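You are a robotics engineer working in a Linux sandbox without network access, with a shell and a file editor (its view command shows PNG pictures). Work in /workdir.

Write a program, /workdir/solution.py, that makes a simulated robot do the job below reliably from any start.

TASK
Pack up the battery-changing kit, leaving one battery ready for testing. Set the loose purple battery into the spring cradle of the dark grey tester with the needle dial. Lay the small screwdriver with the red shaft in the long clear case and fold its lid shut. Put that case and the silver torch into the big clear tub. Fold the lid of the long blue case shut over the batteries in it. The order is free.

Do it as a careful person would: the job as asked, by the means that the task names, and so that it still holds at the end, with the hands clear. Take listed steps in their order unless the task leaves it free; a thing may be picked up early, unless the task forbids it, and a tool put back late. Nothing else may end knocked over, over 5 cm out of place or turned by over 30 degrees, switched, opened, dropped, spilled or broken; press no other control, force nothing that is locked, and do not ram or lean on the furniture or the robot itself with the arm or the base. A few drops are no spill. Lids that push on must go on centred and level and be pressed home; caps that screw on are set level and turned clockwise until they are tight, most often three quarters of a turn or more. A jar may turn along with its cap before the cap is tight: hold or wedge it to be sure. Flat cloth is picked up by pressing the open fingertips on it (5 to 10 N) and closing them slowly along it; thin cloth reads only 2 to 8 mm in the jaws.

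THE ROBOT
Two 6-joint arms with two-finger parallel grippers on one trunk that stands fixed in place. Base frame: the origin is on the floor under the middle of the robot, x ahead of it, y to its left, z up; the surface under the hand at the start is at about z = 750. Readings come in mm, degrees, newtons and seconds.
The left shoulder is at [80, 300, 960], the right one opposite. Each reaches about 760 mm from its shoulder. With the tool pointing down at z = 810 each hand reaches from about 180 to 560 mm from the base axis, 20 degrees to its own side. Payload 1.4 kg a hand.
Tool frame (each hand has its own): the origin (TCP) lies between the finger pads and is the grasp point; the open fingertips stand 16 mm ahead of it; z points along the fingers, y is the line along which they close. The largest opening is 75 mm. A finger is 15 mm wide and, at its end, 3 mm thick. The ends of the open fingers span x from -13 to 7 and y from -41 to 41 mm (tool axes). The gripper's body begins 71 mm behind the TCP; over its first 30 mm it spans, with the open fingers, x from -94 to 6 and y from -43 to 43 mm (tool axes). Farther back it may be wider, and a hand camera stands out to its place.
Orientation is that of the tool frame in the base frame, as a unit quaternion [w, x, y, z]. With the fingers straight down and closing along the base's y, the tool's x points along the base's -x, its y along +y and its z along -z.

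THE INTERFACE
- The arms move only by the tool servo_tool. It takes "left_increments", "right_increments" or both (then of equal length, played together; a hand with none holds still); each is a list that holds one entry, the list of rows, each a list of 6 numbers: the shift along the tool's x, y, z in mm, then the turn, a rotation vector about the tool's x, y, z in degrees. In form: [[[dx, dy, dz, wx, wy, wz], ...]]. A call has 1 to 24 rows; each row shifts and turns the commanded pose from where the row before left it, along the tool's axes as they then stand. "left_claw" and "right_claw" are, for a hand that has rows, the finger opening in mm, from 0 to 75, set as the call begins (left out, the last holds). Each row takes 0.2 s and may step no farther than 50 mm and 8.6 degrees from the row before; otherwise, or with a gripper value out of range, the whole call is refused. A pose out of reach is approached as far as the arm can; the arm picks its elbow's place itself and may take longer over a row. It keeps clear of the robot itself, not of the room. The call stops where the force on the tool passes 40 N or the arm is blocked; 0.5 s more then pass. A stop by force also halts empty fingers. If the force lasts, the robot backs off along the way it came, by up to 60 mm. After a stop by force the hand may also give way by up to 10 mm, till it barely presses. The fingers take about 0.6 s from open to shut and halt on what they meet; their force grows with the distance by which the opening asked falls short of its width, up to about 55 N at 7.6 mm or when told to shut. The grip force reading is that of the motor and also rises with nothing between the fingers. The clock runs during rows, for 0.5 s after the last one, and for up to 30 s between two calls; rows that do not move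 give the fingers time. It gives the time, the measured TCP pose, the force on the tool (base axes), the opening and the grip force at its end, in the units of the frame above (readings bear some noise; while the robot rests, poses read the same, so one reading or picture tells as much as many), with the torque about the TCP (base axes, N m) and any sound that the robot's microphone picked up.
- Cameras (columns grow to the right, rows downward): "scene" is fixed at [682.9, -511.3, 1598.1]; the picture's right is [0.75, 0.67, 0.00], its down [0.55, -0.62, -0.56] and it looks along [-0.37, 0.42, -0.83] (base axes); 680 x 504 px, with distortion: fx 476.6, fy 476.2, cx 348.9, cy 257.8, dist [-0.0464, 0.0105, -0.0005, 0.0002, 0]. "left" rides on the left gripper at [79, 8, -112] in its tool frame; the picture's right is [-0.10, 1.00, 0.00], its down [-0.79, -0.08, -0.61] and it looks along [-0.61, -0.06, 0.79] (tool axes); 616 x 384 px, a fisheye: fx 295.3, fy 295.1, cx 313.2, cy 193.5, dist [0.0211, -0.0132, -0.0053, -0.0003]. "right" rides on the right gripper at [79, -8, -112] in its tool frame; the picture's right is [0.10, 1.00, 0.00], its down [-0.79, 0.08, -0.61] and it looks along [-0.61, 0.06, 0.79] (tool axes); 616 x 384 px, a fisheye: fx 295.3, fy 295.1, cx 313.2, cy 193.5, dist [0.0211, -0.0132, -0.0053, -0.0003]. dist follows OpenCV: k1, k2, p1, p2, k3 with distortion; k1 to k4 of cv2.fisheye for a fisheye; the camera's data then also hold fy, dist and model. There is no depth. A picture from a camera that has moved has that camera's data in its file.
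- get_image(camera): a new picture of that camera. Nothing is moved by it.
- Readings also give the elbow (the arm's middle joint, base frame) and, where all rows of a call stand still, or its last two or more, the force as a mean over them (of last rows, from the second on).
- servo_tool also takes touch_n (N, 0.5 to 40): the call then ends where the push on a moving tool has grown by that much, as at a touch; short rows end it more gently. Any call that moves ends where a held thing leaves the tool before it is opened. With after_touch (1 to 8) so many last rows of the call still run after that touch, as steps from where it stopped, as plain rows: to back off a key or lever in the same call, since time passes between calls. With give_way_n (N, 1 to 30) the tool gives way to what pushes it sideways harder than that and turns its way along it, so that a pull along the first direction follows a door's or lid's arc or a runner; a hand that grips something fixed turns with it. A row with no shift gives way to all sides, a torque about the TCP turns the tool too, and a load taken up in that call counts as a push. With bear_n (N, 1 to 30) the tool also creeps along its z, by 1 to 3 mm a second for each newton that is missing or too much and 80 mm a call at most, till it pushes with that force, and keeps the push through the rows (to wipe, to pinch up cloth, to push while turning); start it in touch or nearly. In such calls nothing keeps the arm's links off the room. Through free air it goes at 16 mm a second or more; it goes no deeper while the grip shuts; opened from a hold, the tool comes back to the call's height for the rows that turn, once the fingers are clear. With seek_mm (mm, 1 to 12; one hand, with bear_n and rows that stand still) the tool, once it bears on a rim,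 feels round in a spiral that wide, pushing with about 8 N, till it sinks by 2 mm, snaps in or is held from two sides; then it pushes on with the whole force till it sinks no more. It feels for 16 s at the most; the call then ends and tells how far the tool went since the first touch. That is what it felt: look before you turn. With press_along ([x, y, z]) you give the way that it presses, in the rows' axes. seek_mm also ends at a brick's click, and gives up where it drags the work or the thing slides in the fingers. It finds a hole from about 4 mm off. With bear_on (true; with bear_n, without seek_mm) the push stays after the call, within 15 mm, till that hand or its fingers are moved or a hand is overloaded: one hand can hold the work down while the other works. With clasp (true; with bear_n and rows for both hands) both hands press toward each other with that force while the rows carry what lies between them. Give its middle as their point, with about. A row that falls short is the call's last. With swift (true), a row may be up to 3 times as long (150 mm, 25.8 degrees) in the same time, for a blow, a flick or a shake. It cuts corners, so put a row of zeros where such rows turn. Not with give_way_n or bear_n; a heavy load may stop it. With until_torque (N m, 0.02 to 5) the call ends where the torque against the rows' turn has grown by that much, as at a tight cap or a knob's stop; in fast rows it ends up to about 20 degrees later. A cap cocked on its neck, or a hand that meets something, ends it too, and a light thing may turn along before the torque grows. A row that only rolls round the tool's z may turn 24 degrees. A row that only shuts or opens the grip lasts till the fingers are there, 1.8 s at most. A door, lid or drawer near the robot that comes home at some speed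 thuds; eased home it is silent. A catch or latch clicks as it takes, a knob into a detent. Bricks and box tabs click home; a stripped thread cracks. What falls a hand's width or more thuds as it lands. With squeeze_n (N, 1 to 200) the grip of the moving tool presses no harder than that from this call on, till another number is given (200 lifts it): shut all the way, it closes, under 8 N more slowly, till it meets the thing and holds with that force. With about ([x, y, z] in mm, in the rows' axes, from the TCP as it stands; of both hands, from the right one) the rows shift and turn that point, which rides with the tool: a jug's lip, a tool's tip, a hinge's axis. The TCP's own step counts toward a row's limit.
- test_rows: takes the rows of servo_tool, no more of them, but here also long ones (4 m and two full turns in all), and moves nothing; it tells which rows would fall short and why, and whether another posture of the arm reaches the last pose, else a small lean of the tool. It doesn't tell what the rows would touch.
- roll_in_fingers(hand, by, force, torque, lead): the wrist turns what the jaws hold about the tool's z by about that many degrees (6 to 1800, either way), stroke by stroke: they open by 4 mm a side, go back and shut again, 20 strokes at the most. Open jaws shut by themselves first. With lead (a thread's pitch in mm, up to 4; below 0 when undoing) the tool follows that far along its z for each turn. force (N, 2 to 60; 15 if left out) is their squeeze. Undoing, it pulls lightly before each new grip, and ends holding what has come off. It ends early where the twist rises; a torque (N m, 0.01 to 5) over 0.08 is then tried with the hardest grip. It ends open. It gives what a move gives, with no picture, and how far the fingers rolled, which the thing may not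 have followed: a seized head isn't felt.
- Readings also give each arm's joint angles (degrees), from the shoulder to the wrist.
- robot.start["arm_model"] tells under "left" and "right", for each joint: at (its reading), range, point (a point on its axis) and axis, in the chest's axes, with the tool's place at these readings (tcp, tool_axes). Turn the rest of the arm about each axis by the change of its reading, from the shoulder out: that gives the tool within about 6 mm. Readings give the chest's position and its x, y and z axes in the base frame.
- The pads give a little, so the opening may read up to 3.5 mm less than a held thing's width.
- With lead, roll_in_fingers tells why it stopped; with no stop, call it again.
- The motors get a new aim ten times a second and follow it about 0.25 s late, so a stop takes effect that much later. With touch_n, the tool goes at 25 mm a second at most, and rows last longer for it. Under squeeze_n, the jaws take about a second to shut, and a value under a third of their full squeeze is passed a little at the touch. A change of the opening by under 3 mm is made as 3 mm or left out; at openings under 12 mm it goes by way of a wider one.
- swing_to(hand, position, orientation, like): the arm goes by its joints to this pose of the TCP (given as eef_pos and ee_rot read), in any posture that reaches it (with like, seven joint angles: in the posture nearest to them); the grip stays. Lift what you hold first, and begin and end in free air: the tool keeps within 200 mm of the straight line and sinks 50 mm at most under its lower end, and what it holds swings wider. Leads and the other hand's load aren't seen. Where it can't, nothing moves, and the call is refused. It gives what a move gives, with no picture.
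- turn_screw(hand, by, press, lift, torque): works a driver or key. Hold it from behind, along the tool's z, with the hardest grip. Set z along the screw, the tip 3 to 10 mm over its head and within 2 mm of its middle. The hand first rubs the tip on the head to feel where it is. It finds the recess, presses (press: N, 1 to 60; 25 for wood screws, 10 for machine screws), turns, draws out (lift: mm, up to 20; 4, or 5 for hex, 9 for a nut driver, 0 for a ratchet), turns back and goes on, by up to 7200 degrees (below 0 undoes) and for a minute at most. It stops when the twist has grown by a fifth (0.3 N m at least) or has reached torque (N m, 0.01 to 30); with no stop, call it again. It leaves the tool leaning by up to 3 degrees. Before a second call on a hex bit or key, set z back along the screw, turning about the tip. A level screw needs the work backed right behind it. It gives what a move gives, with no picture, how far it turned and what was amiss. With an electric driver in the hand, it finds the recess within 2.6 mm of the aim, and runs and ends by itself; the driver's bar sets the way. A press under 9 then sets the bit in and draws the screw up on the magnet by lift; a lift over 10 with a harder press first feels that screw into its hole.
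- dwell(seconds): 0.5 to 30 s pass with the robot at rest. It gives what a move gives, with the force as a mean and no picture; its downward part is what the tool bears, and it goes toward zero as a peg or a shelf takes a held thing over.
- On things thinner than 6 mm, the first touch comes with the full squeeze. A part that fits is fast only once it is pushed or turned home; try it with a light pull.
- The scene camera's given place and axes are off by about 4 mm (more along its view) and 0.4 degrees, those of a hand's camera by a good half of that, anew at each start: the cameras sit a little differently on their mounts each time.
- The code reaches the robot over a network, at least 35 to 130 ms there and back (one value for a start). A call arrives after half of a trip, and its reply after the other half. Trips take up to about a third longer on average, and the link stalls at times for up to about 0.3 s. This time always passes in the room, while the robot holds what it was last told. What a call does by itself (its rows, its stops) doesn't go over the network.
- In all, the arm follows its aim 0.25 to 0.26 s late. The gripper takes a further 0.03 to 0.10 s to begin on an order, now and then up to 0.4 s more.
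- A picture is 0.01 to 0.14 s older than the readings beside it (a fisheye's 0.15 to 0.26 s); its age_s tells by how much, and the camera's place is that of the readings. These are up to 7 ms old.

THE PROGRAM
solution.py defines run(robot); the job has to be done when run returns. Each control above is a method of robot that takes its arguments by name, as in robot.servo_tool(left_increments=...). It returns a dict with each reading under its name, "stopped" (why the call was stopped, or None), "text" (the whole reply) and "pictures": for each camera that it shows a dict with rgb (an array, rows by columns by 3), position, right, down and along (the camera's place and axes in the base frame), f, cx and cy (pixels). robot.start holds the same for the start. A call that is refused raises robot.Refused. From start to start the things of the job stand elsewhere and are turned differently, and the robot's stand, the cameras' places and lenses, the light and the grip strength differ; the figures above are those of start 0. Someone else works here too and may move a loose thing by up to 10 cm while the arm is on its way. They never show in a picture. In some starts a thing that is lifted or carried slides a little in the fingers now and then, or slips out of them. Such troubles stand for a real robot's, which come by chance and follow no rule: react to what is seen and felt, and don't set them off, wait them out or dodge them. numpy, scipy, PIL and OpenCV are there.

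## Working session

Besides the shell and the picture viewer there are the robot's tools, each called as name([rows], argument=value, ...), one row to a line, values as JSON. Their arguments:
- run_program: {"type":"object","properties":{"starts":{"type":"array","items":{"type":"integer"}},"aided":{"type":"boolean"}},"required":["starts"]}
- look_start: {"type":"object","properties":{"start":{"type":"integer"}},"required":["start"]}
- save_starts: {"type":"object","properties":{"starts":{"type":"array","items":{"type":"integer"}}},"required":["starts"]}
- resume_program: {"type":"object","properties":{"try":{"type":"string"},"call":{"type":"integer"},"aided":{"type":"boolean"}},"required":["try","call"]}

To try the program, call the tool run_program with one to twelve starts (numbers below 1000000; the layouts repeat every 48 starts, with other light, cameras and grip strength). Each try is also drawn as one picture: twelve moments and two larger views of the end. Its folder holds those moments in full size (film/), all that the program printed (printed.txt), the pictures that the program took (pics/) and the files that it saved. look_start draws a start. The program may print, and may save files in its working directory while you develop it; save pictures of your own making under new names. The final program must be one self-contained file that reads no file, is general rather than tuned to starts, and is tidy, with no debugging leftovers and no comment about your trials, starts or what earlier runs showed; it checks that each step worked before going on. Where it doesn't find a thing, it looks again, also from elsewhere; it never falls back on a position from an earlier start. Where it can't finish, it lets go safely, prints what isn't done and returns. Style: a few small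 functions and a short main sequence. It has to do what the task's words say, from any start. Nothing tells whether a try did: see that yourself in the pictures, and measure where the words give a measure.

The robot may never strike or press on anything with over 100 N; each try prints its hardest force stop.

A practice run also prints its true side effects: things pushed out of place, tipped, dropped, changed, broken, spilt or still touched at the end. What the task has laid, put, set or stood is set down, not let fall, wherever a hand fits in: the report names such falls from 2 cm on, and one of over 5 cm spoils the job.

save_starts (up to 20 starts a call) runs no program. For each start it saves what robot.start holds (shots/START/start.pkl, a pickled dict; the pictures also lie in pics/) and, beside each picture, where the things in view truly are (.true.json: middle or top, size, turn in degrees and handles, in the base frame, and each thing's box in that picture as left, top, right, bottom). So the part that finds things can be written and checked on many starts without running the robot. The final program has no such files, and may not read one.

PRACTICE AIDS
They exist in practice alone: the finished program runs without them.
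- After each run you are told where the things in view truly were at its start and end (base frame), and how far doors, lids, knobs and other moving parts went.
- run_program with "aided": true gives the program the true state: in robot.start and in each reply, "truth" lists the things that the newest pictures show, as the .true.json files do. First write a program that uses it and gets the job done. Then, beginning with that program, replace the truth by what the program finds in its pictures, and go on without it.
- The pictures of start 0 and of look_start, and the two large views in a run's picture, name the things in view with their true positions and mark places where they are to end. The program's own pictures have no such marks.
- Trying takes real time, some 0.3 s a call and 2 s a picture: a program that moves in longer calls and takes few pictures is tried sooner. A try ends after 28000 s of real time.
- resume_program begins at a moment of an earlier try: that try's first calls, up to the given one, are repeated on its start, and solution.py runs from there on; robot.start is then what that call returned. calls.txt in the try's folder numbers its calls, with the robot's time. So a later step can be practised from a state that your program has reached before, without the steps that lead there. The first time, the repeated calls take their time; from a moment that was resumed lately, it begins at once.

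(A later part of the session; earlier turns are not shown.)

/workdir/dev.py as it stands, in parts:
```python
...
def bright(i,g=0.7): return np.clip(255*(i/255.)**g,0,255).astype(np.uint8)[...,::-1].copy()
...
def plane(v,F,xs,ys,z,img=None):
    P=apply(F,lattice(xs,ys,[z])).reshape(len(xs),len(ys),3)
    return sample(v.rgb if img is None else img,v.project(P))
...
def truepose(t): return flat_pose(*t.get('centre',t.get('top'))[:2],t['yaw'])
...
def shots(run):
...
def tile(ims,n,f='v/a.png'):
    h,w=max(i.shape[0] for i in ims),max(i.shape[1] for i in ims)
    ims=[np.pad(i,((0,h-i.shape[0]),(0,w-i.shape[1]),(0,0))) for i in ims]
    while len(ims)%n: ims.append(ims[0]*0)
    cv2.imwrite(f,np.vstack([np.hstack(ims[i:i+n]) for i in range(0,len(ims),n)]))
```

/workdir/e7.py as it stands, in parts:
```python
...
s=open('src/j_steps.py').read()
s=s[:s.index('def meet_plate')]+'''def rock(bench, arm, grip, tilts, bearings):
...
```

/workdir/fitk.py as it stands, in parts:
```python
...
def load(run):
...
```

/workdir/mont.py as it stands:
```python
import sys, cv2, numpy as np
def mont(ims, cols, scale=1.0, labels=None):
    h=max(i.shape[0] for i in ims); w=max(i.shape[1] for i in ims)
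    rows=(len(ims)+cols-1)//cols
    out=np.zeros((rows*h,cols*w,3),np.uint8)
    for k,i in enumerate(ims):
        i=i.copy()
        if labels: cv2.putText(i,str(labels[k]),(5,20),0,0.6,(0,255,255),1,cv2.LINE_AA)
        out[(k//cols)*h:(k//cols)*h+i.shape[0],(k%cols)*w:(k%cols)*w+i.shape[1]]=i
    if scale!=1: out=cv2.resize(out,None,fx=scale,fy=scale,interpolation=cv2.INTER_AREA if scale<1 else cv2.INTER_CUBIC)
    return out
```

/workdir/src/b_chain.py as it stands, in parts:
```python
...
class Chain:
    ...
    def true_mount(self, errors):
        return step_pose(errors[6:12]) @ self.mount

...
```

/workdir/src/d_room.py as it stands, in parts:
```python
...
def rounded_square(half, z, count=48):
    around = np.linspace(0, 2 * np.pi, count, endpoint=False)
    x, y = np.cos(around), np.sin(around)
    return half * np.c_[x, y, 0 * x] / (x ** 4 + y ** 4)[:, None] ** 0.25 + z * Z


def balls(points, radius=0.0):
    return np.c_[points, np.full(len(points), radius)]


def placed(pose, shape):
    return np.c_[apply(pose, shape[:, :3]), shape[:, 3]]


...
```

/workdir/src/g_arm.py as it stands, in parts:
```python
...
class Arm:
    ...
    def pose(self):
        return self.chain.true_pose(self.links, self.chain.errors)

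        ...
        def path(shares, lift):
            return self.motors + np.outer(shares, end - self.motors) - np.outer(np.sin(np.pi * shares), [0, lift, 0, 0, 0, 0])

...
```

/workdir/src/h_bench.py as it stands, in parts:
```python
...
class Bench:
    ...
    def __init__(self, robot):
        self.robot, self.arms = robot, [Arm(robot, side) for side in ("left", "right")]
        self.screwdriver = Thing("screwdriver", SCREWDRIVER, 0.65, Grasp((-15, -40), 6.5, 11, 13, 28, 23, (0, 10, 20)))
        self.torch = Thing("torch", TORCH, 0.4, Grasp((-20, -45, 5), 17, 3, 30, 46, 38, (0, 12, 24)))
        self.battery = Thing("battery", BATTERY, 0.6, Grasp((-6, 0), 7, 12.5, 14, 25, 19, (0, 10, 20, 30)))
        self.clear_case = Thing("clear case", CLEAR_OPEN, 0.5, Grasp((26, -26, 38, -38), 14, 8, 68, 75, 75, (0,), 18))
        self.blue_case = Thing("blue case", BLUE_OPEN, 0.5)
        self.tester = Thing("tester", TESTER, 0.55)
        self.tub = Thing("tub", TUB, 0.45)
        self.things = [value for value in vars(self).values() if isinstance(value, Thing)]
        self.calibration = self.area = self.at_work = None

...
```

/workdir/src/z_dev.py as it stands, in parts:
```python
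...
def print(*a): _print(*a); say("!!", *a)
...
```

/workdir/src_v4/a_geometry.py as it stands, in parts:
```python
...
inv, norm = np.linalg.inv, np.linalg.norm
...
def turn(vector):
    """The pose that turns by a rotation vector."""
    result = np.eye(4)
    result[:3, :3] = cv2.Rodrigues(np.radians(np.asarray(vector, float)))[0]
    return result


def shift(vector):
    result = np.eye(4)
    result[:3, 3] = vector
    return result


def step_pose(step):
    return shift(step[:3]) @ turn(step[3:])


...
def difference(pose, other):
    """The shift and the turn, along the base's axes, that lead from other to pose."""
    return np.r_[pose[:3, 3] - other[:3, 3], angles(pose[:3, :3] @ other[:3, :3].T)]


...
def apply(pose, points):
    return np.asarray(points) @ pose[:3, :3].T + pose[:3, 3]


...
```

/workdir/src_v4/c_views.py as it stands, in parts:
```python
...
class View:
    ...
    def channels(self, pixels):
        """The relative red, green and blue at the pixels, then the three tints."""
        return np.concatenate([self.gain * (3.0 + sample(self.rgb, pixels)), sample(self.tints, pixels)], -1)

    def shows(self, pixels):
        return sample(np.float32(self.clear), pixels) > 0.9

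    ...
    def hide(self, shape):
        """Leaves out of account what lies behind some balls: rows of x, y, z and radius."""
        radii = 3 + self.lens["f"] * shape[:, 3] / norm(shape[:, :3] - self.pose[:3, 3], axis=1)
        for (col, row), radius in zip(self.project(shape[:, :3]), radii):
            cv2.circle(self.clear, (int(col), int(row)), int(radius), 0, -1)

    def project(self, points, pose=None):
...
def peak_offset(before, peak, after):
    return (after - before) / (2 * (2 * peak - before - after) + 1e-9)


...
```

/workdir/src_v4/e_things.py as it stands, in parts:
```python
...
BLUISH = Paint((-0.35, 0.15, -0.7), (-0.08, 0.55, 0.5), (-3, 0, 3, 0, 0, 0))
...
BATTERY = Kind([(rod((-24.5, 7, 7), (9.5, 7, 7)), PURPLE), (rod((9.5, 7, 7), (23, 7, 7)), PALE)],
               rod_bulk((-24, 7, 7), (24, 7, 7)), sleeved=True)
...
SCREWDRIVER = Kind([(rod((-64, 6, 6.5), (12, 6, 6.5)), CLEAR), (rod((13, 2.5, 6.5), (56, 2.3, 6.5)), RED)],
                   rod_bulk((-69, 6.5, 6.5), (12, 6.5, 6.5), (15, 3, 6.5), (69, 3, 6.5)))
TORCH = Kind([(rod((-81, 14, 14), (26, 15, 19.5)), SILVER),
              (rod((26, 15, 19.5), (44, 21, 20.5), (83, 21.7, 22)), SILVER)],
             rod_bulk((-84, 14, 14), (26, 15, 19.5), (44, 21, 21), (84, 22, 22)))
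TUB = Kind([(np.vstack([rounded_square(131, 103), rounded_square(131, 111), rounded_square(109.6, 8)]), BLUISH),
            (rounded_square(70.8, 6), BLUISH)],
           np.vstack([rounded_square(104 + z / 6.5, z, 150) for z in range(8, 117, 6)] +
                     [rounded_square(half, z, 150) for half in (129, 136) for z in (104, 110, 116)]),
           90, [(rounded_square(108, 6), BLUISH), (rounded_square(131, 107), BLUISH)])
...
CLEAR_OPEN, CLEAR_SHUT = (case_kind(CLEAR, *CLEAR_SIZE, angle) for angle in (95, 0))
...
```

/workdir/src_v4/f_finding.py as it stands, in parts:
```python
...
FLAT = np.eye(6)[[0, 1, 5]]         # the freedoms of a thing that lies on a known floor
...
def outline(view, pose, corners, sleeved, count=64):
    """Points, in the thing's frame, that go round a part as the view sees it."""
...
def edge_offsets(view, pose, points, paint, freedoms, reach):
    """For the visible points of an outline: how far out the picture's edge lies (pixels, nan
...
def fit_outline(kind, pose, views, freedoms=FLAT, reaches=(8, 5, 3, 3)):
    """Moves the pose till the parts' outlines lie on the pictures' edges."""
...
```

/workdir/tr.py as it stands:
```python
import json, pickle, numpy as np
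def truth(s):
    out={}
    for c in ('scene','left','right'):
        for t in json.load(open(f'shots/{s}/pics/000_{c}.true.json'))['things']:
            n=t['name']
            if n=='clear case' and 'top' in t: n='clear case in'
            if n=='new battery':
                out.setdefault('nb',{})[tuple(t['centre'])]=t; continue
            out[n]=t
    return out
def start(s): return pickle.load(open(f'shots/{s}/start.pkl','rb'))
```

```bash
cd /workdir && for s in 4 17 22 9; do echo "== $s"; grep -n -E "TUB|tub>|!! .*tub has" runs/018_start$s/log.txt | sed -E 's/ z \[.*gap/ gap/; s/ +/ /g; s/own \[[^]]*\]//' | cut -c1-170 | head -14; done; cat > t53.py <<'E'
from dev import *
D=[]
for n in range(48):
    T=truth(n); c=np.array(T['clear plastic tub']['centre'][:2]); d=[norm(c-[60,y]) for y in (300,-300)]; D.append((round(min(d)),n,tuple(int(a) for a in c),int(T['clear plastic tub']['yaw']),int(T['tester cradle']['top'][0])))
print(sorted(D)[::-1][:16], [d[0] for d in sorted(D)])
E
python3 t53.py
```

```text
== 4
21: search ['TUB'] (641.8 -235.6 750.0) yaw 1.5 agree 0.71 moved 0.4s
45: #39 t72.5 r (407.6 -101.8 905.1) gap 75.1 0.1 tub>725,-287,808,1/116
48: search ['TUB'] (727.0 -283.9 750.0) yaw 0.6 agree 0.78 moved [ 85.2 -48.3 -0.9] 0.2s
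49:!! stow_screwdriver: the tub has been moved
== 17
21: search ['TUB'] (481.9 -147.4 750.0) yaw 0.2 agree 0.66 moved 0.4s
343: search ['TUB'] (486.9 -148.5 750.0) yaw -5.0 agree 0.58 moved [ 5. -1.1 -5.2] 0.1s
344:!! stow_case: the tub has been moved
349: search ['TUB'] (487.2 -148.8 750.0) yaw -5.0 agree 0.59 moved [ 0.3 -0.3 -0. ] 0.1s
386: search ['TUB'] (485.0 -150.6 750.0) yaw 0.4 agree 0.54 moved [-2.2 -1.7 5.5] 0.1s
387:!! stow_torch: the tub has been moved
392: search ['TUB'] (485.7 -151.5 750.0) yaw 0.3 agree 0.47 moved [ 0.7 -1. -0.1] 0.1s
== 22
21: search ['TUB'] (506.2 -216.1 750.0) yaw 1.2 agree 0.71 moved 0.4s
190: search ['TUB'] (512.5 -208.1 750.0) yaw 1.9 agree 0.42 moved [6.3 8. 0.6] 0.1s
217: search ['TUB'] (511.9 -208.0 750.0) yaw 0.6 agree 0.43 moved [ 5.7 8. -0.6] 0.1s
270: search ['TUB'] (511.0 -214.1 750.0) yaw -0.0 agree 0.60 moved [ 4.8 2. -1.3] 0.1s
307: search ['TUB'] (514.0 -212.9 750.0) yaw 5.3 agree 0.55 moved [3. 1.2 5.3] 0.1s
308:!! stow_torch: the tub has been moved
314: search ['TUB'] (513.7 -213.2 750.0) yaw 5.5 agree 0.54 moved [-0.3 -0.3 0.2] 0.1s
== 9
21: search ['TUB'] (512.2 71.0 750.0) yaw 86.2 agree 0.65 moved 0.4s
136: #94 t158.3 l (548.6 294.4 789.3) gap 13.0 27.5 battery>553,292,776,-90/30 | tub>516,69,808,176/116 | inhand [-1.7 2.3 -0.8] yaw 0 span 30/28
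140: #96 t161.5 l (548.4 294.4 782.7) gap 13.0 27.4 battery>553,288,771,-90/24 | tester>553,288,760,-88 | tub>516,67,808,176/116 | tester sprin>3.5 | battery test>589,292
242: search ['TUB'] (515.2 67.8 750.0) yaw 83.2 agree 0.34 moved [ 3. -3.2 -3. ] 0.1s
297: search ['TUB'] (515.2 68.3 750.0) yaw 86.1 agree 0.71 moved [ 3.1 -2.7 -0.1] 0.1s
342: search ['TUB'] (514.6 67.8 750.0) yaw 86.4 agree 0.62 moved [-0.7 -0.5 0.3] 0.2s
354: #238 t361.6 l (448.9 53.5 772.9) gap 37.8 0.1 case>525,69,763,-93/19 | tub>513,70,808,177/116 | torch>447,74,776,90/44
[(619, 20, (622, -41), -176, 654), (596, 5, (612, 75), 86, 654), (586, 4, (642, -234), 0, 654), (566, 39, (575, 66), -180, 654), (559, 2, (587, -113), 88, 654), (546, 38, (581, -137), -95, 654), (544, 37, (588, -168), 11, 604), (542, 42, (598, -238), 1, 654), (535, 31, (548, -81), 83, 604), (533, 7, (514, -20), -177, 604), (528, 32, (560, -130), -82, 554), (526, 40, (530, -63), -85, 654), (517, 13, (558, -163), 180, 604), (514, 46, (510, -52), 81, 554), (513, 14, (549, -145), -179, 604), (513, 11, (562, -192), 173, 604)] [388, 391, 396, 409, 433, 436, 438, 446, 451, 453, 456, 458, 461, 465, 469, 471, 473, 477, 479, 484, 496, 498, 499, 501, 502, 503, 503, 504, 509, 509, 510, 512, 513, 513, 514, 517, 526, 528, 533, 535, 542, 544, 546, 559, 566, 586, 596, 619]
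```

```bash
cd /workdir && grep -B3 "search \['TUB'\].*moved \[" runs/018_start22/log.txt runs/018_start17/log.txt| grep -E "look|TUB" | cut -c1-110 | head -20; cat > t54.py <<'E'
from dev import *
ims=[]
for run,idx in eval(sys.argv[1]):
    get,S=shots('runs/'+run)
    for i in idx:
        v=get(i); P=S[min(i+2,len(S)-1)]['things']['tub']; im=bright(np.float32(v.rgb))
        for part in TUB.parts:
            for p in v.project(apply(P,outline(v,P,part[0],False,96))): cv2.circle(im,tuple(np.int32(p*16)),14,(0,255,0),-1,cv2.LINE_AA,4)
        ims.append(im[:384,:616])
tile(ims,2)
E
```

```text
runs/018_start22/log.txt-   look 41 (#132) own [0.02, 0.14, 0.17, 0.05, -0.09, 0.03] matches 385 0.3s
runs/018_start22/log.txt:   search ['TUB'] (512.5 -208.1 750.0) yaw 1.9 agree 0.42 moved [6.3 8.  0.6] 0.1s
runs/018_start22/log.txt-   look 46 (#148) own [0.03, 0.14, 0.08, 0.01, -0.05, -0.01] matches 437 0.3s
runs/018_start22/log.txt:   search ['TUB'] (511.9 -208.0 750.0) yaw 0.6 agree 0.43 moved [ 5.7  8.  -0.6] 0.1s
runs/018_start22/log.txt-   look 54 (#182) own [-0.08, -0.2, -0.09, -0.02, -0.05, -0.05] matches 143 0.2s
runs/018_start22/log.txt:   search ['TUB'] (511.0 -214.1 750.0) yaw -0.0 agree 0.60 moved [ 4.8  2.  -1.3] 0.1
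runs/018_start22/log.txt-   look 60 (#206) own [-0.09, -0.05, -0.01, -0.12, -0.1, 0.06] matches 343 0.3s
runs/018_start22/log.txt:   search ['TUB'] (514.0 -212.9 750.0) yaw 5.3 agree 0.55 moved [3.  1.2 5.3] 0.1s
runs/018_start22/log.txt-   look 62 (#209) own [0.33, -0.29, -0.02, -0.08, -0.1, -0.04] matches 384 0.3s
runs/018_start22/log.txt:   search ['TUB'] (513.7 -213.2 750.0) yaw 5.5 agree 0.54 moved [-0.3 -0.3  0.2] 0.1s
runs/018_start17/log.txt-   look 104 (#247) own [0.08, -0.58, 0.1, 0.02, 0.02, -0.12] matches 149 0.1s
runs/018_start17/log.txt:   search ['TUB'] (486.9 -148.5 750.0) yaw -5.0 agree 0.58 moved [ 5.  -1.1 -5.2] 0.1
runs/018_start17/log.txt-   look 106 (#250) own [-0.12, 0.04, 0.25, 0.06, 0.02, 0.05] matches 174 0.2s
runs/018_start17/log.txt:   search ['TUB'] (487.2 -148.8 750.0) yaw -5.0 agree 0.59 moved [ 0.3 -0.3 -0. ] 0.1
runs/018_start17/log.txt-   look 112 (#275) own [-0.21, -0.31, 0.06, -0.09, 0.01, 0.02] matches 403 0.2s
runs/018_start17/log.txt:   search ['TUB'] (485.0 -150.6 750.0) yaw 0.4 agree 0.54 moved [-2.2 -1.7  5.5] 0.1s
runs/018_start17/log.txt-   look 114 (#278) own [-0.31, 0.24, -0.36, -0.13, 0.02, 0.01] matches 442 0.2s
runs/018_start17/log.txt:   search ['TUB'] (485.7 -151.5 750.0) yaw 0.3 agree 0.47 moved [ 0.7 -1.  -0.1] 0.1s
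```

```bash
cd /workdir && python3 t54.py "[('018_start22',[54,55,60,61]),('018_start17',[104,114])]"
```

```text
(no output)
```

View /workdir/v/a.png

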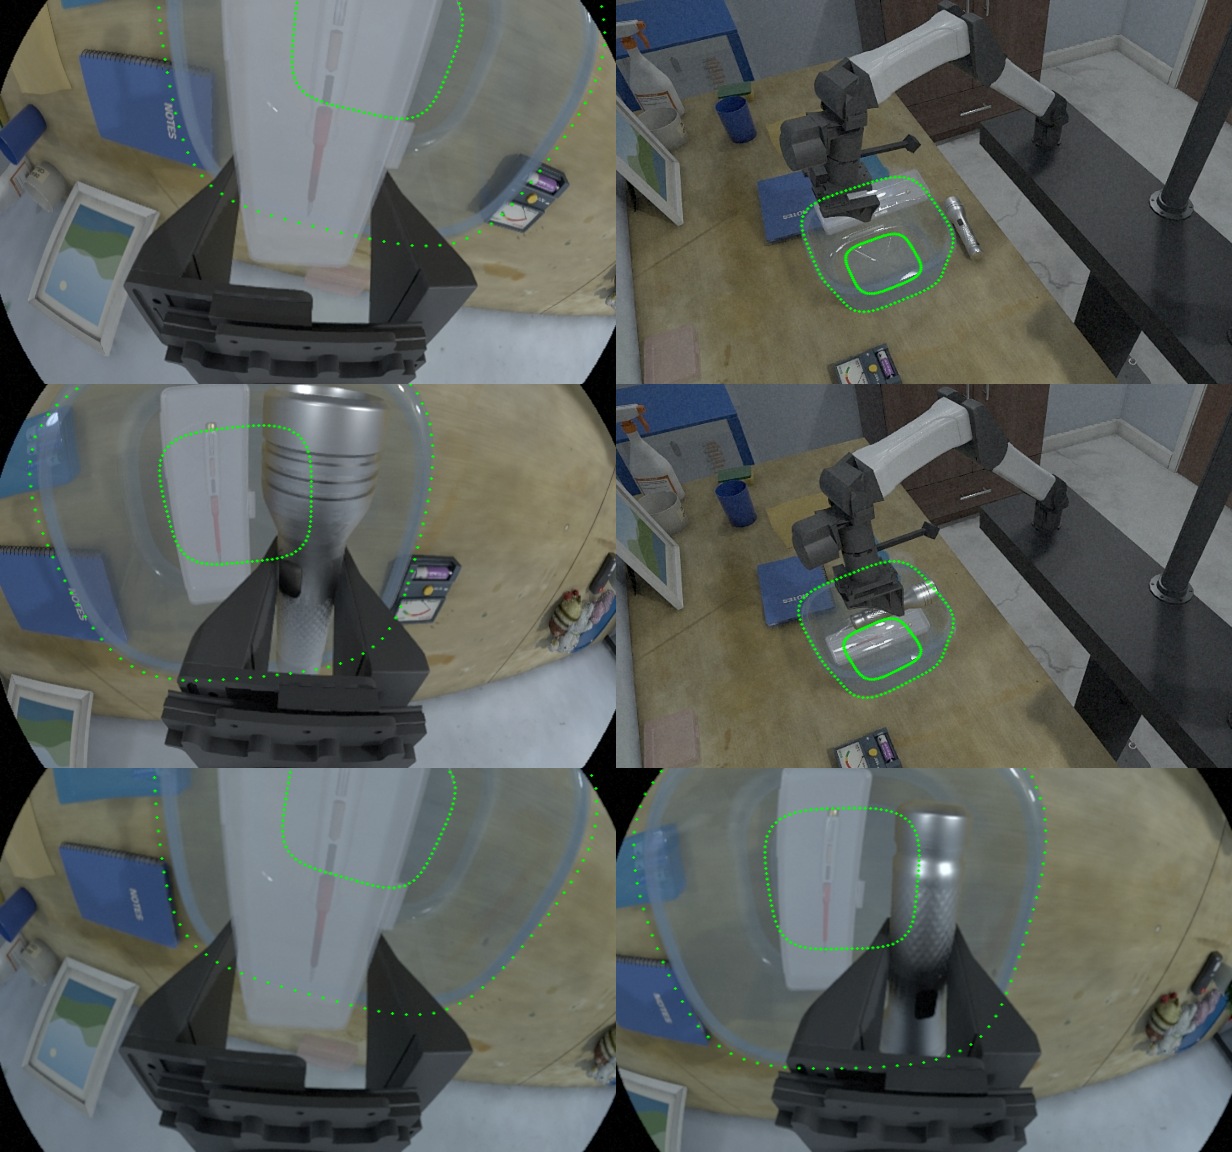

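```bash
cd /workdir && cat > t55.py <<'E'
# collect tub views: (view, true pose) per run; unwrap the rim for a look at its shape
from dev import *
import os
runs=[r for r in sorted(glob.glob('runs/01[678]_start*')) if os.path.exists(r+'/shots.pkl')]
def tubtruth(s):
    t=[t for t in s['truth'] or [] if t['name']=='clear plastic tub']
    return t and truepose(t[0])
if __name__=='__main__':
  ims=[]
  for run,idx in (('018_start22',[54,60,62]),('018_start17',[104,114]),('018_start23',None)):
    get,S=shots('runs/'+run)
    if idx is None: continue
    for i in idx:
        v=get(i); P=S[min(i+2,len(S)-1)]['things']['tub']; T=[tubtruth(s) for s in S[:i+1] if len(tubtruth(s))][-1]
        P=shift(S[13]['things']['tub'][:3,3])@shift(-T[:3,3])@T
        ims.append(bright(plane(v,P,np.arange(-160,160,0.8),np.arange(-160,160,0.8),112)))
        for p in rounded_square(131,0,120): cv2.circle(ims[-1],(int((p[1]+160)/0.8),int((p[0]+160)/0.8)),1,(0,255,0),-1)
  tile(ims,3)
E
python3 t55.py; python3 - <<'E'
import json,glob
for f in sorted(glob.glob('/workdir/shots/0/pics/*.true.json'))[:1]:
    for t in json.load(open(f)) if isinstance(json.load(open(f)),list) else json.load(open(f))['things']:
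        if 'tub' in t['name']: print(t)
E
```

```text
{'name': 'clear plastic tub', 'centre': [480.0, -194.0, 808.0], 'size': [269.0, 279.0, 116.0], 'yaw': -90.0, 'tilt': 0, 'foot_top_z': [750.0, 866.0], 'box': [-18, 144, 102, 331]}
```

View /workdir/v/a.png

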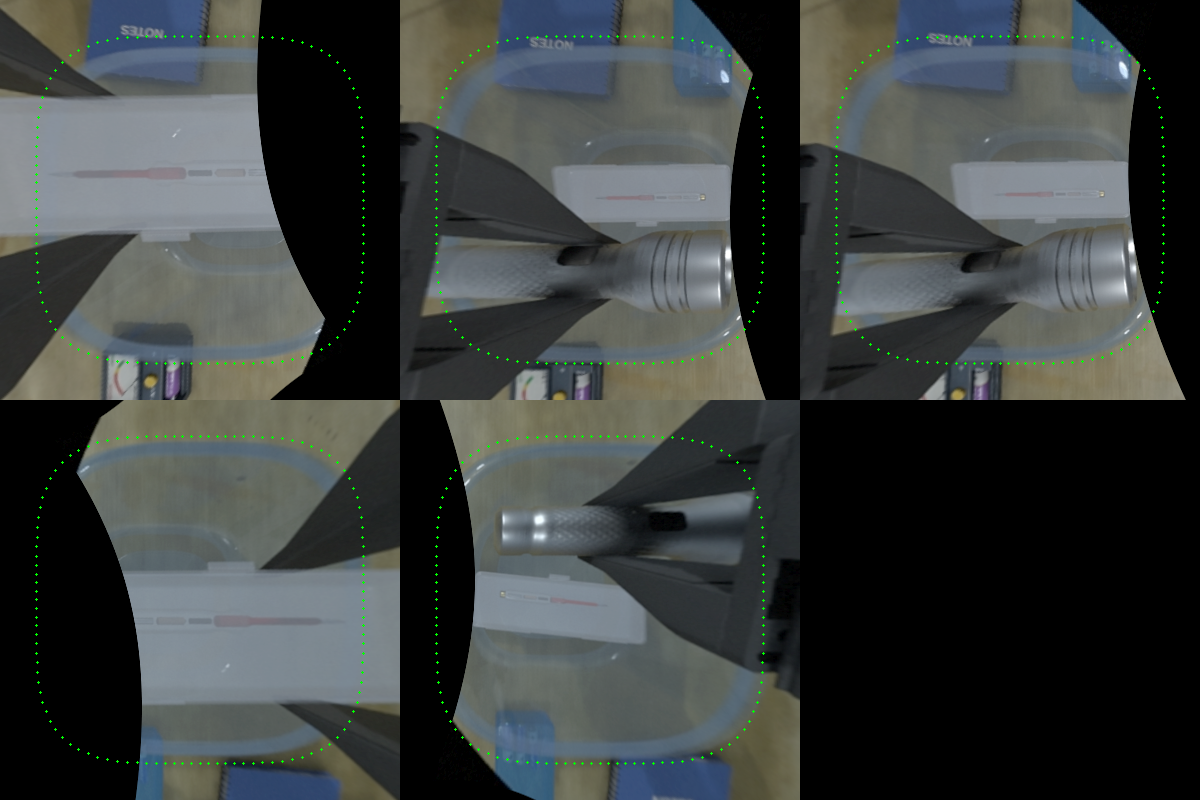

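```bash
cd /workdir && cat > t56.py <<'E'
from t55 import *
def ring(a,b,n,z,count=48):
    t=np.linspace(0,2*np.pi,count,endpoint=False); x,y=np.cos(t),np.sin(t)
    return np.c_[a*x,b*y,0*x]/(abs(x)**n+abs(y)**n)[:,None]**(1/n)+z*Z
def load(runs):
  D=[]
  for run in runs:
    get,S=shots(run); n=int(run.split('start')[1]); T0=truepose(truth(n)['clear plastic tub']); T=T0; G=[]
    if len(S)<14 or S[13]['things']['tub'] is None: continue
    P=S[13]['things']['tub']; P=shift(P[:3,3]-T0[:3,3])@T0
    for i,s in enumerate(S):
        t=tubtruth(s)
        if len(t) and abs(difference(t,T0)).max()>1.5: break
        if s['side'] and norm(s['pose'][:2,3]-P[:2,3])>330: continue
        if not s['side'] and i>12 and i%3: continue
        v=get(i)
        if s['held']:
            th={'torch':(TORCH,17),'clear case':(CLEAR_SHUT,14),'battery':(BATTERY,7),'screwdriver':(SCREWDRIVER,6.5)}[s['held']]
            hand=v.pose@inv(v.chain.true_mount(v.chain.errors)); v.hide(placed(hand@s['hold']@shift(-th[1]*Z),balls(th[0].bulk,4)))
        if v.shows(v.project(apply(P,ring(130,130,4,110)))).mean()>0.3: v.i=i; G.append(v)
    if len(G)>3: D.append((run,P,G[:14]))
  return D
if __name__=='__main__':
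  D=load([r for r in runs if '018' in r or '017' in r][:9]); print([(r[5:],len(G)) for r,P,G in D])
  # tomography: mean fall of the contrast across a ring, as a function of half size and height
  out=[]
  for n in (3.0,3.4,3.8):
    H=np.arange(100,150,1.0); Zs=np.arange(85,125,1.0); acc=np.zeros((len(Zs),len(H))); cnt=acc*0
    for run,P,G in D:
      for v in G:
        pts=np.array([[ring(h-2.5,h+2.5,n,z) for h in H] for z in Zs]); px=v.project(apply(P,pts))
        val=v.channels(px)@BLUISH.contrast; ok=v.shows(px)
        g=np.gradient(val,axis=1); acc+=(np.clip(g,-.08,.08)*ok).sum(2); cnt+=ok.sum(2)
    a=acc/cnt; k=np.unravel_index(a.argmin(),a.shape); k2=np.unravel_index(a.argmax(),a.shape); print(n,'fall',a.min().round(4),H[k[1]],Zs[k[0]],'rise',a.max().round(4),H[k2[1]],Zs[k2[0]])
    out.append(cv2.resize(np.uint8(np.clip(128+a[::-1]*4000,0,255)),None,fx=8,fy=8,interpolation=cv2.INTER_NEAREST)[...,None].repeat(3,2))
  tile(out,3)
E
timeout 550 python3 t56.py
```

```text
[('017_start14', 6), ('017_start22', 10), ('017_start4', 4), ('017_start9', 6), ('018_start17', 14), ('018_start22', 14), ('018_start23', 10)]
3.0 fall -0.0514 138.0 102.0 rise 0.0467 124.0 103.0
3.4 fall -0.0527 137.0 102.0 rise 0.0493 123.0 103.0
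3.8 fall -0.0497 135.0 102.0 rise 0.0473 122.0 102.0
```

View /workdir/v/a.png

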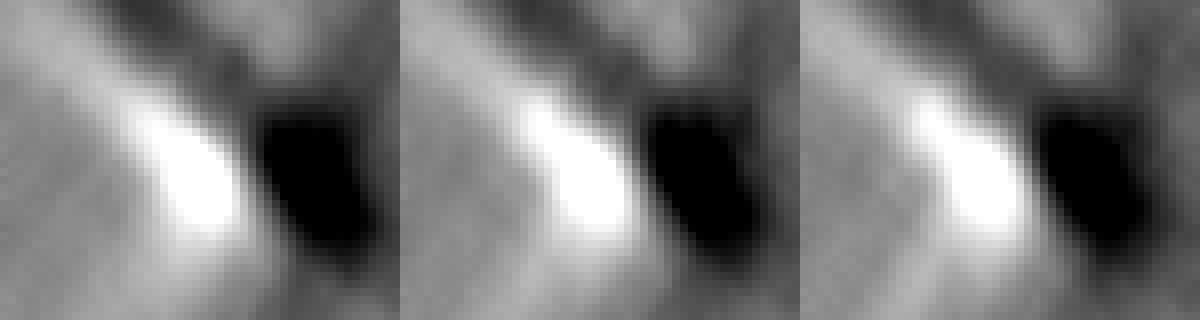

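```bash
cd /workdir && cat > t57.py <<'E'
from t56 import *
INNER=BLUISH._replace(contrast=tuple(-np.array(BLUISH.contrast)))
def kind(p,which=(0,1,2)):
    a,d,n,z1,z2,f,fz,ia,iz,fl,nf=p
    parts=[(np.vstack([ring(a-d,a+d,n,z1),ring(a-d,a+d,n,z2),ring(f-d*.8,f+d*.8,nf,fz)]),BLUISH),(ring(ia-d,ia+d,n,iz),INNER),(ring(fl-1.5,fl+1.5,nf,6),BLUISH)]
    return TUB._replace(parts=[parts[i] for i in which],symmetry=180)
def offs(k,P,v,reach=4): return [edge_offsets(v,P,outline(v,P,c,False),pt,FLAT,reach)[0] for c,pt in k.parts]
if __name__=='__main__':
  D=load([r for r in runs if '018' in r or '017' in r][:9])
  p=np.array([136.5,2.5,3.3,99,106,109.6,8,123,103,70.8,3.5]); steps=np.array([1,.7,.15,2,2,1.5,3,1,2,1,.3])
  Ps=[P for r,P,G in D]
  def score(p,which):
    k=kind(p,which); o=np.concatenate([np.concatenate(offs(k,P,v)) for (r,_,G),P in zip(D,Ps) for v in G]); return np.nan_to_num(np.exp(-o**2/2)).mean()
  for it in range(5):
    Ps=[fit_outline(kind(p),P,G).pose for (r,_,G),P in zip(D,Ps)]
    for j in range(len(p)):
        w=(1,) if j in (7,8) else (2,) if j==9 else (0,1) if j in (1,2) else (0,2) if j==10 else (0,)
        s=[score(p+np.eye(len(p))[j]*steps[j]*m,w) for m in (-1,0,1)]
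        m=np.clip(peak_offset(*s),-1,1) if s[1]>(s[0]+s[2])/2 else np.argmax(s)-1
        p[j]+=m*steps[j]
    print(p,[round(score(p,(i,)),3) for i in range(3)],flush=True)
  print([difference(P,d[1])[[0,1,5]] for P,d in zip(Ps,D)])
  pickle.dump((p,Ps),open('tubfit.pkl','wb'))
E
timeout 570 python3 t57.py
```

```text
[135.5    2.23   3.35  97.   104.   111.1    7.8  123.19 103.01  71.27   3.48] [np.float64(0.662), np.float64(0.729), np.float64(0.508)]
[135.67   2.21   3.37  95.   103.56 111.4    7.67 123.24 102.83  71.25   3.47] [np.float64(0.694), np.float64(0.77), np.float64(0.496)]
[135.93   2.22   3.38  93.   103.19 111.52   7.7  123.23 102.75  71.22   3.45] [np.float64(0.706), np.float64(0.776), np.float64(0.491)]
[136.23   2.18   3.37  91.   102.83 111.55   7.64 123.23 102.72  71.21   3.44] [np.float64(0.724), np.float64(0.778), np.float64(0.488)]
[136.38   2.18   3.37  89.   102.57 111.57   7.62 123.24 102.7   71.2    3.43] [np.float64(0.738), np.float64(0.779), np.float64(0.486)]
[array([ 1.94,  1.87, -0.09]), array([3.19, 2.22, 0.47]), array([ 2.63, -0.33,  0.54]), array([ 1.81, -0.69, -0.38]), array([ 3.2 ,  0.68, -0.33]), array([3.4 , 2.12, 0.31]), array([3.85, 1.34, 0.59])]
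```

```bash
cd /workdir && cat > t58.py <<'E'
from t57 import *
def kind(p,which=(0,1)):
    a,d,n,z1,z2,f,fz,ia,iz,a1,nf=p
    parts=[(np.vstack([ring(a1-d,a1+d,n,z1),ring(a-d,a+d,n,z2),ring(f-d*.8,f+d*.8,nf,fz)]),BLUISH),(ring(ia-d,ia+d,n,iz),INNER),(ring(69.7,72.7,3.4,6),BLUISH)]
    return TUB._replace(parts=[parts[i] for i in which],symmetry=180)
if __name__=='__main__':
  D=load([r for r in runs if '018' in r or '017' in r][:9]); p,Ps=pickle.load(open('tubfit.pkl','rb')); p[9]=p[0]
  steps=np.array([1,.7,.15,3,2,1.5,3,1,2,1,.3])
  def score(p,which):
    k=kind(p,which); o=np.concatenate([np.concatenate(offs(k,P,v)) for (r,_,G),P in zip(D,Ps) for v in G]); return np.nan_to_num(np.exp(-o**2/2)).mean()
  for it in range(7):
    Ps=[fit_outline(kind(p),P,G).pose for (r,_,G),P in zip(D,Ps)]
    for j in (0,3,4,5,6,9):
        s=[score(p+np.eye(len(p))[j]*steps[j]*m,(0,)) for m in (-1,0,1)]
        m=np.clip(peak_offset(*s),-1,1) if s[1]>(s[0]+s[2])/2 else np.argmax(s)-1
        p[j]+=m*steps[j]
  print(p,[round(score(p,(i,)),3) for i in range(2)],flush=True)
  pickle.dump((p,Ps),open('tubfit2.pkl','wb'))
  rng=np.random.default_rng(0)
  for w in ((0,1),(0,1,2)):
    k=kind(p,w); R=[]
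    for (r,_,G),P in zip(D,Ps):
        a=fit_outline(k,P,G[:5]).agreement; b=fit_outline(k,P@turn(90*Z),G[:5]).agreement; print(r[5:],'%.2f %.2f'%(a,b),end='; ')
        for v in G:
            if v.chain:
                f=fit_outline(k,P@step_pose(rng.normal(size=6)*[3,3,0,0,0,1.5]),[v,[g for g in G if not g.chain][-1]]); R.append([*difference(f.pose,P)[[0,1,5]],f.agreement])
    R=np.array(R); print('\n',w,'rms',np.sqrt((R[:,:3]**2).mean(0)),'max',abs(R[:,:3]).max(0),'agree',np.percentile(R[:,3],[0,10,50,100]))
E
timeout 570 python3 t58.py
```

```text
[136.25   2.18   3.37  90.44 102.61 111.56   7.4  123.24 102.7  136.8    3.43] [np.float64(0.746), np.float64(0.785)]
017_start14 0.97 0.60; 017_start22 0.92 0.58; 017_start4 0.83 0.51; 017_start9 0.89 0.52; 018_start17 0.97 0.69; 018_start22 0.96 0.56; 018_start23 0.95 0.61; 
 (0, 1) rms [0.19 0.3  0.19] max [0.4  1.24 0.39] agree [0.66 0.7  0.88 0.98]
017_start14 0.85 0.58; 017_start22 0.84 0.56; 017_start4 0.73 0.50; 017_start9 0.79 0.47; 018_start17 0.88 0.55; 018_start22 0.85 0.54; 018_start23 0.84 0.54; 
 (0, 1, 2) rms [0.21 0.33 0.18] max [0.42 1.22 0.4 ] agree [0.62 0.63 0.78 0.91]
```

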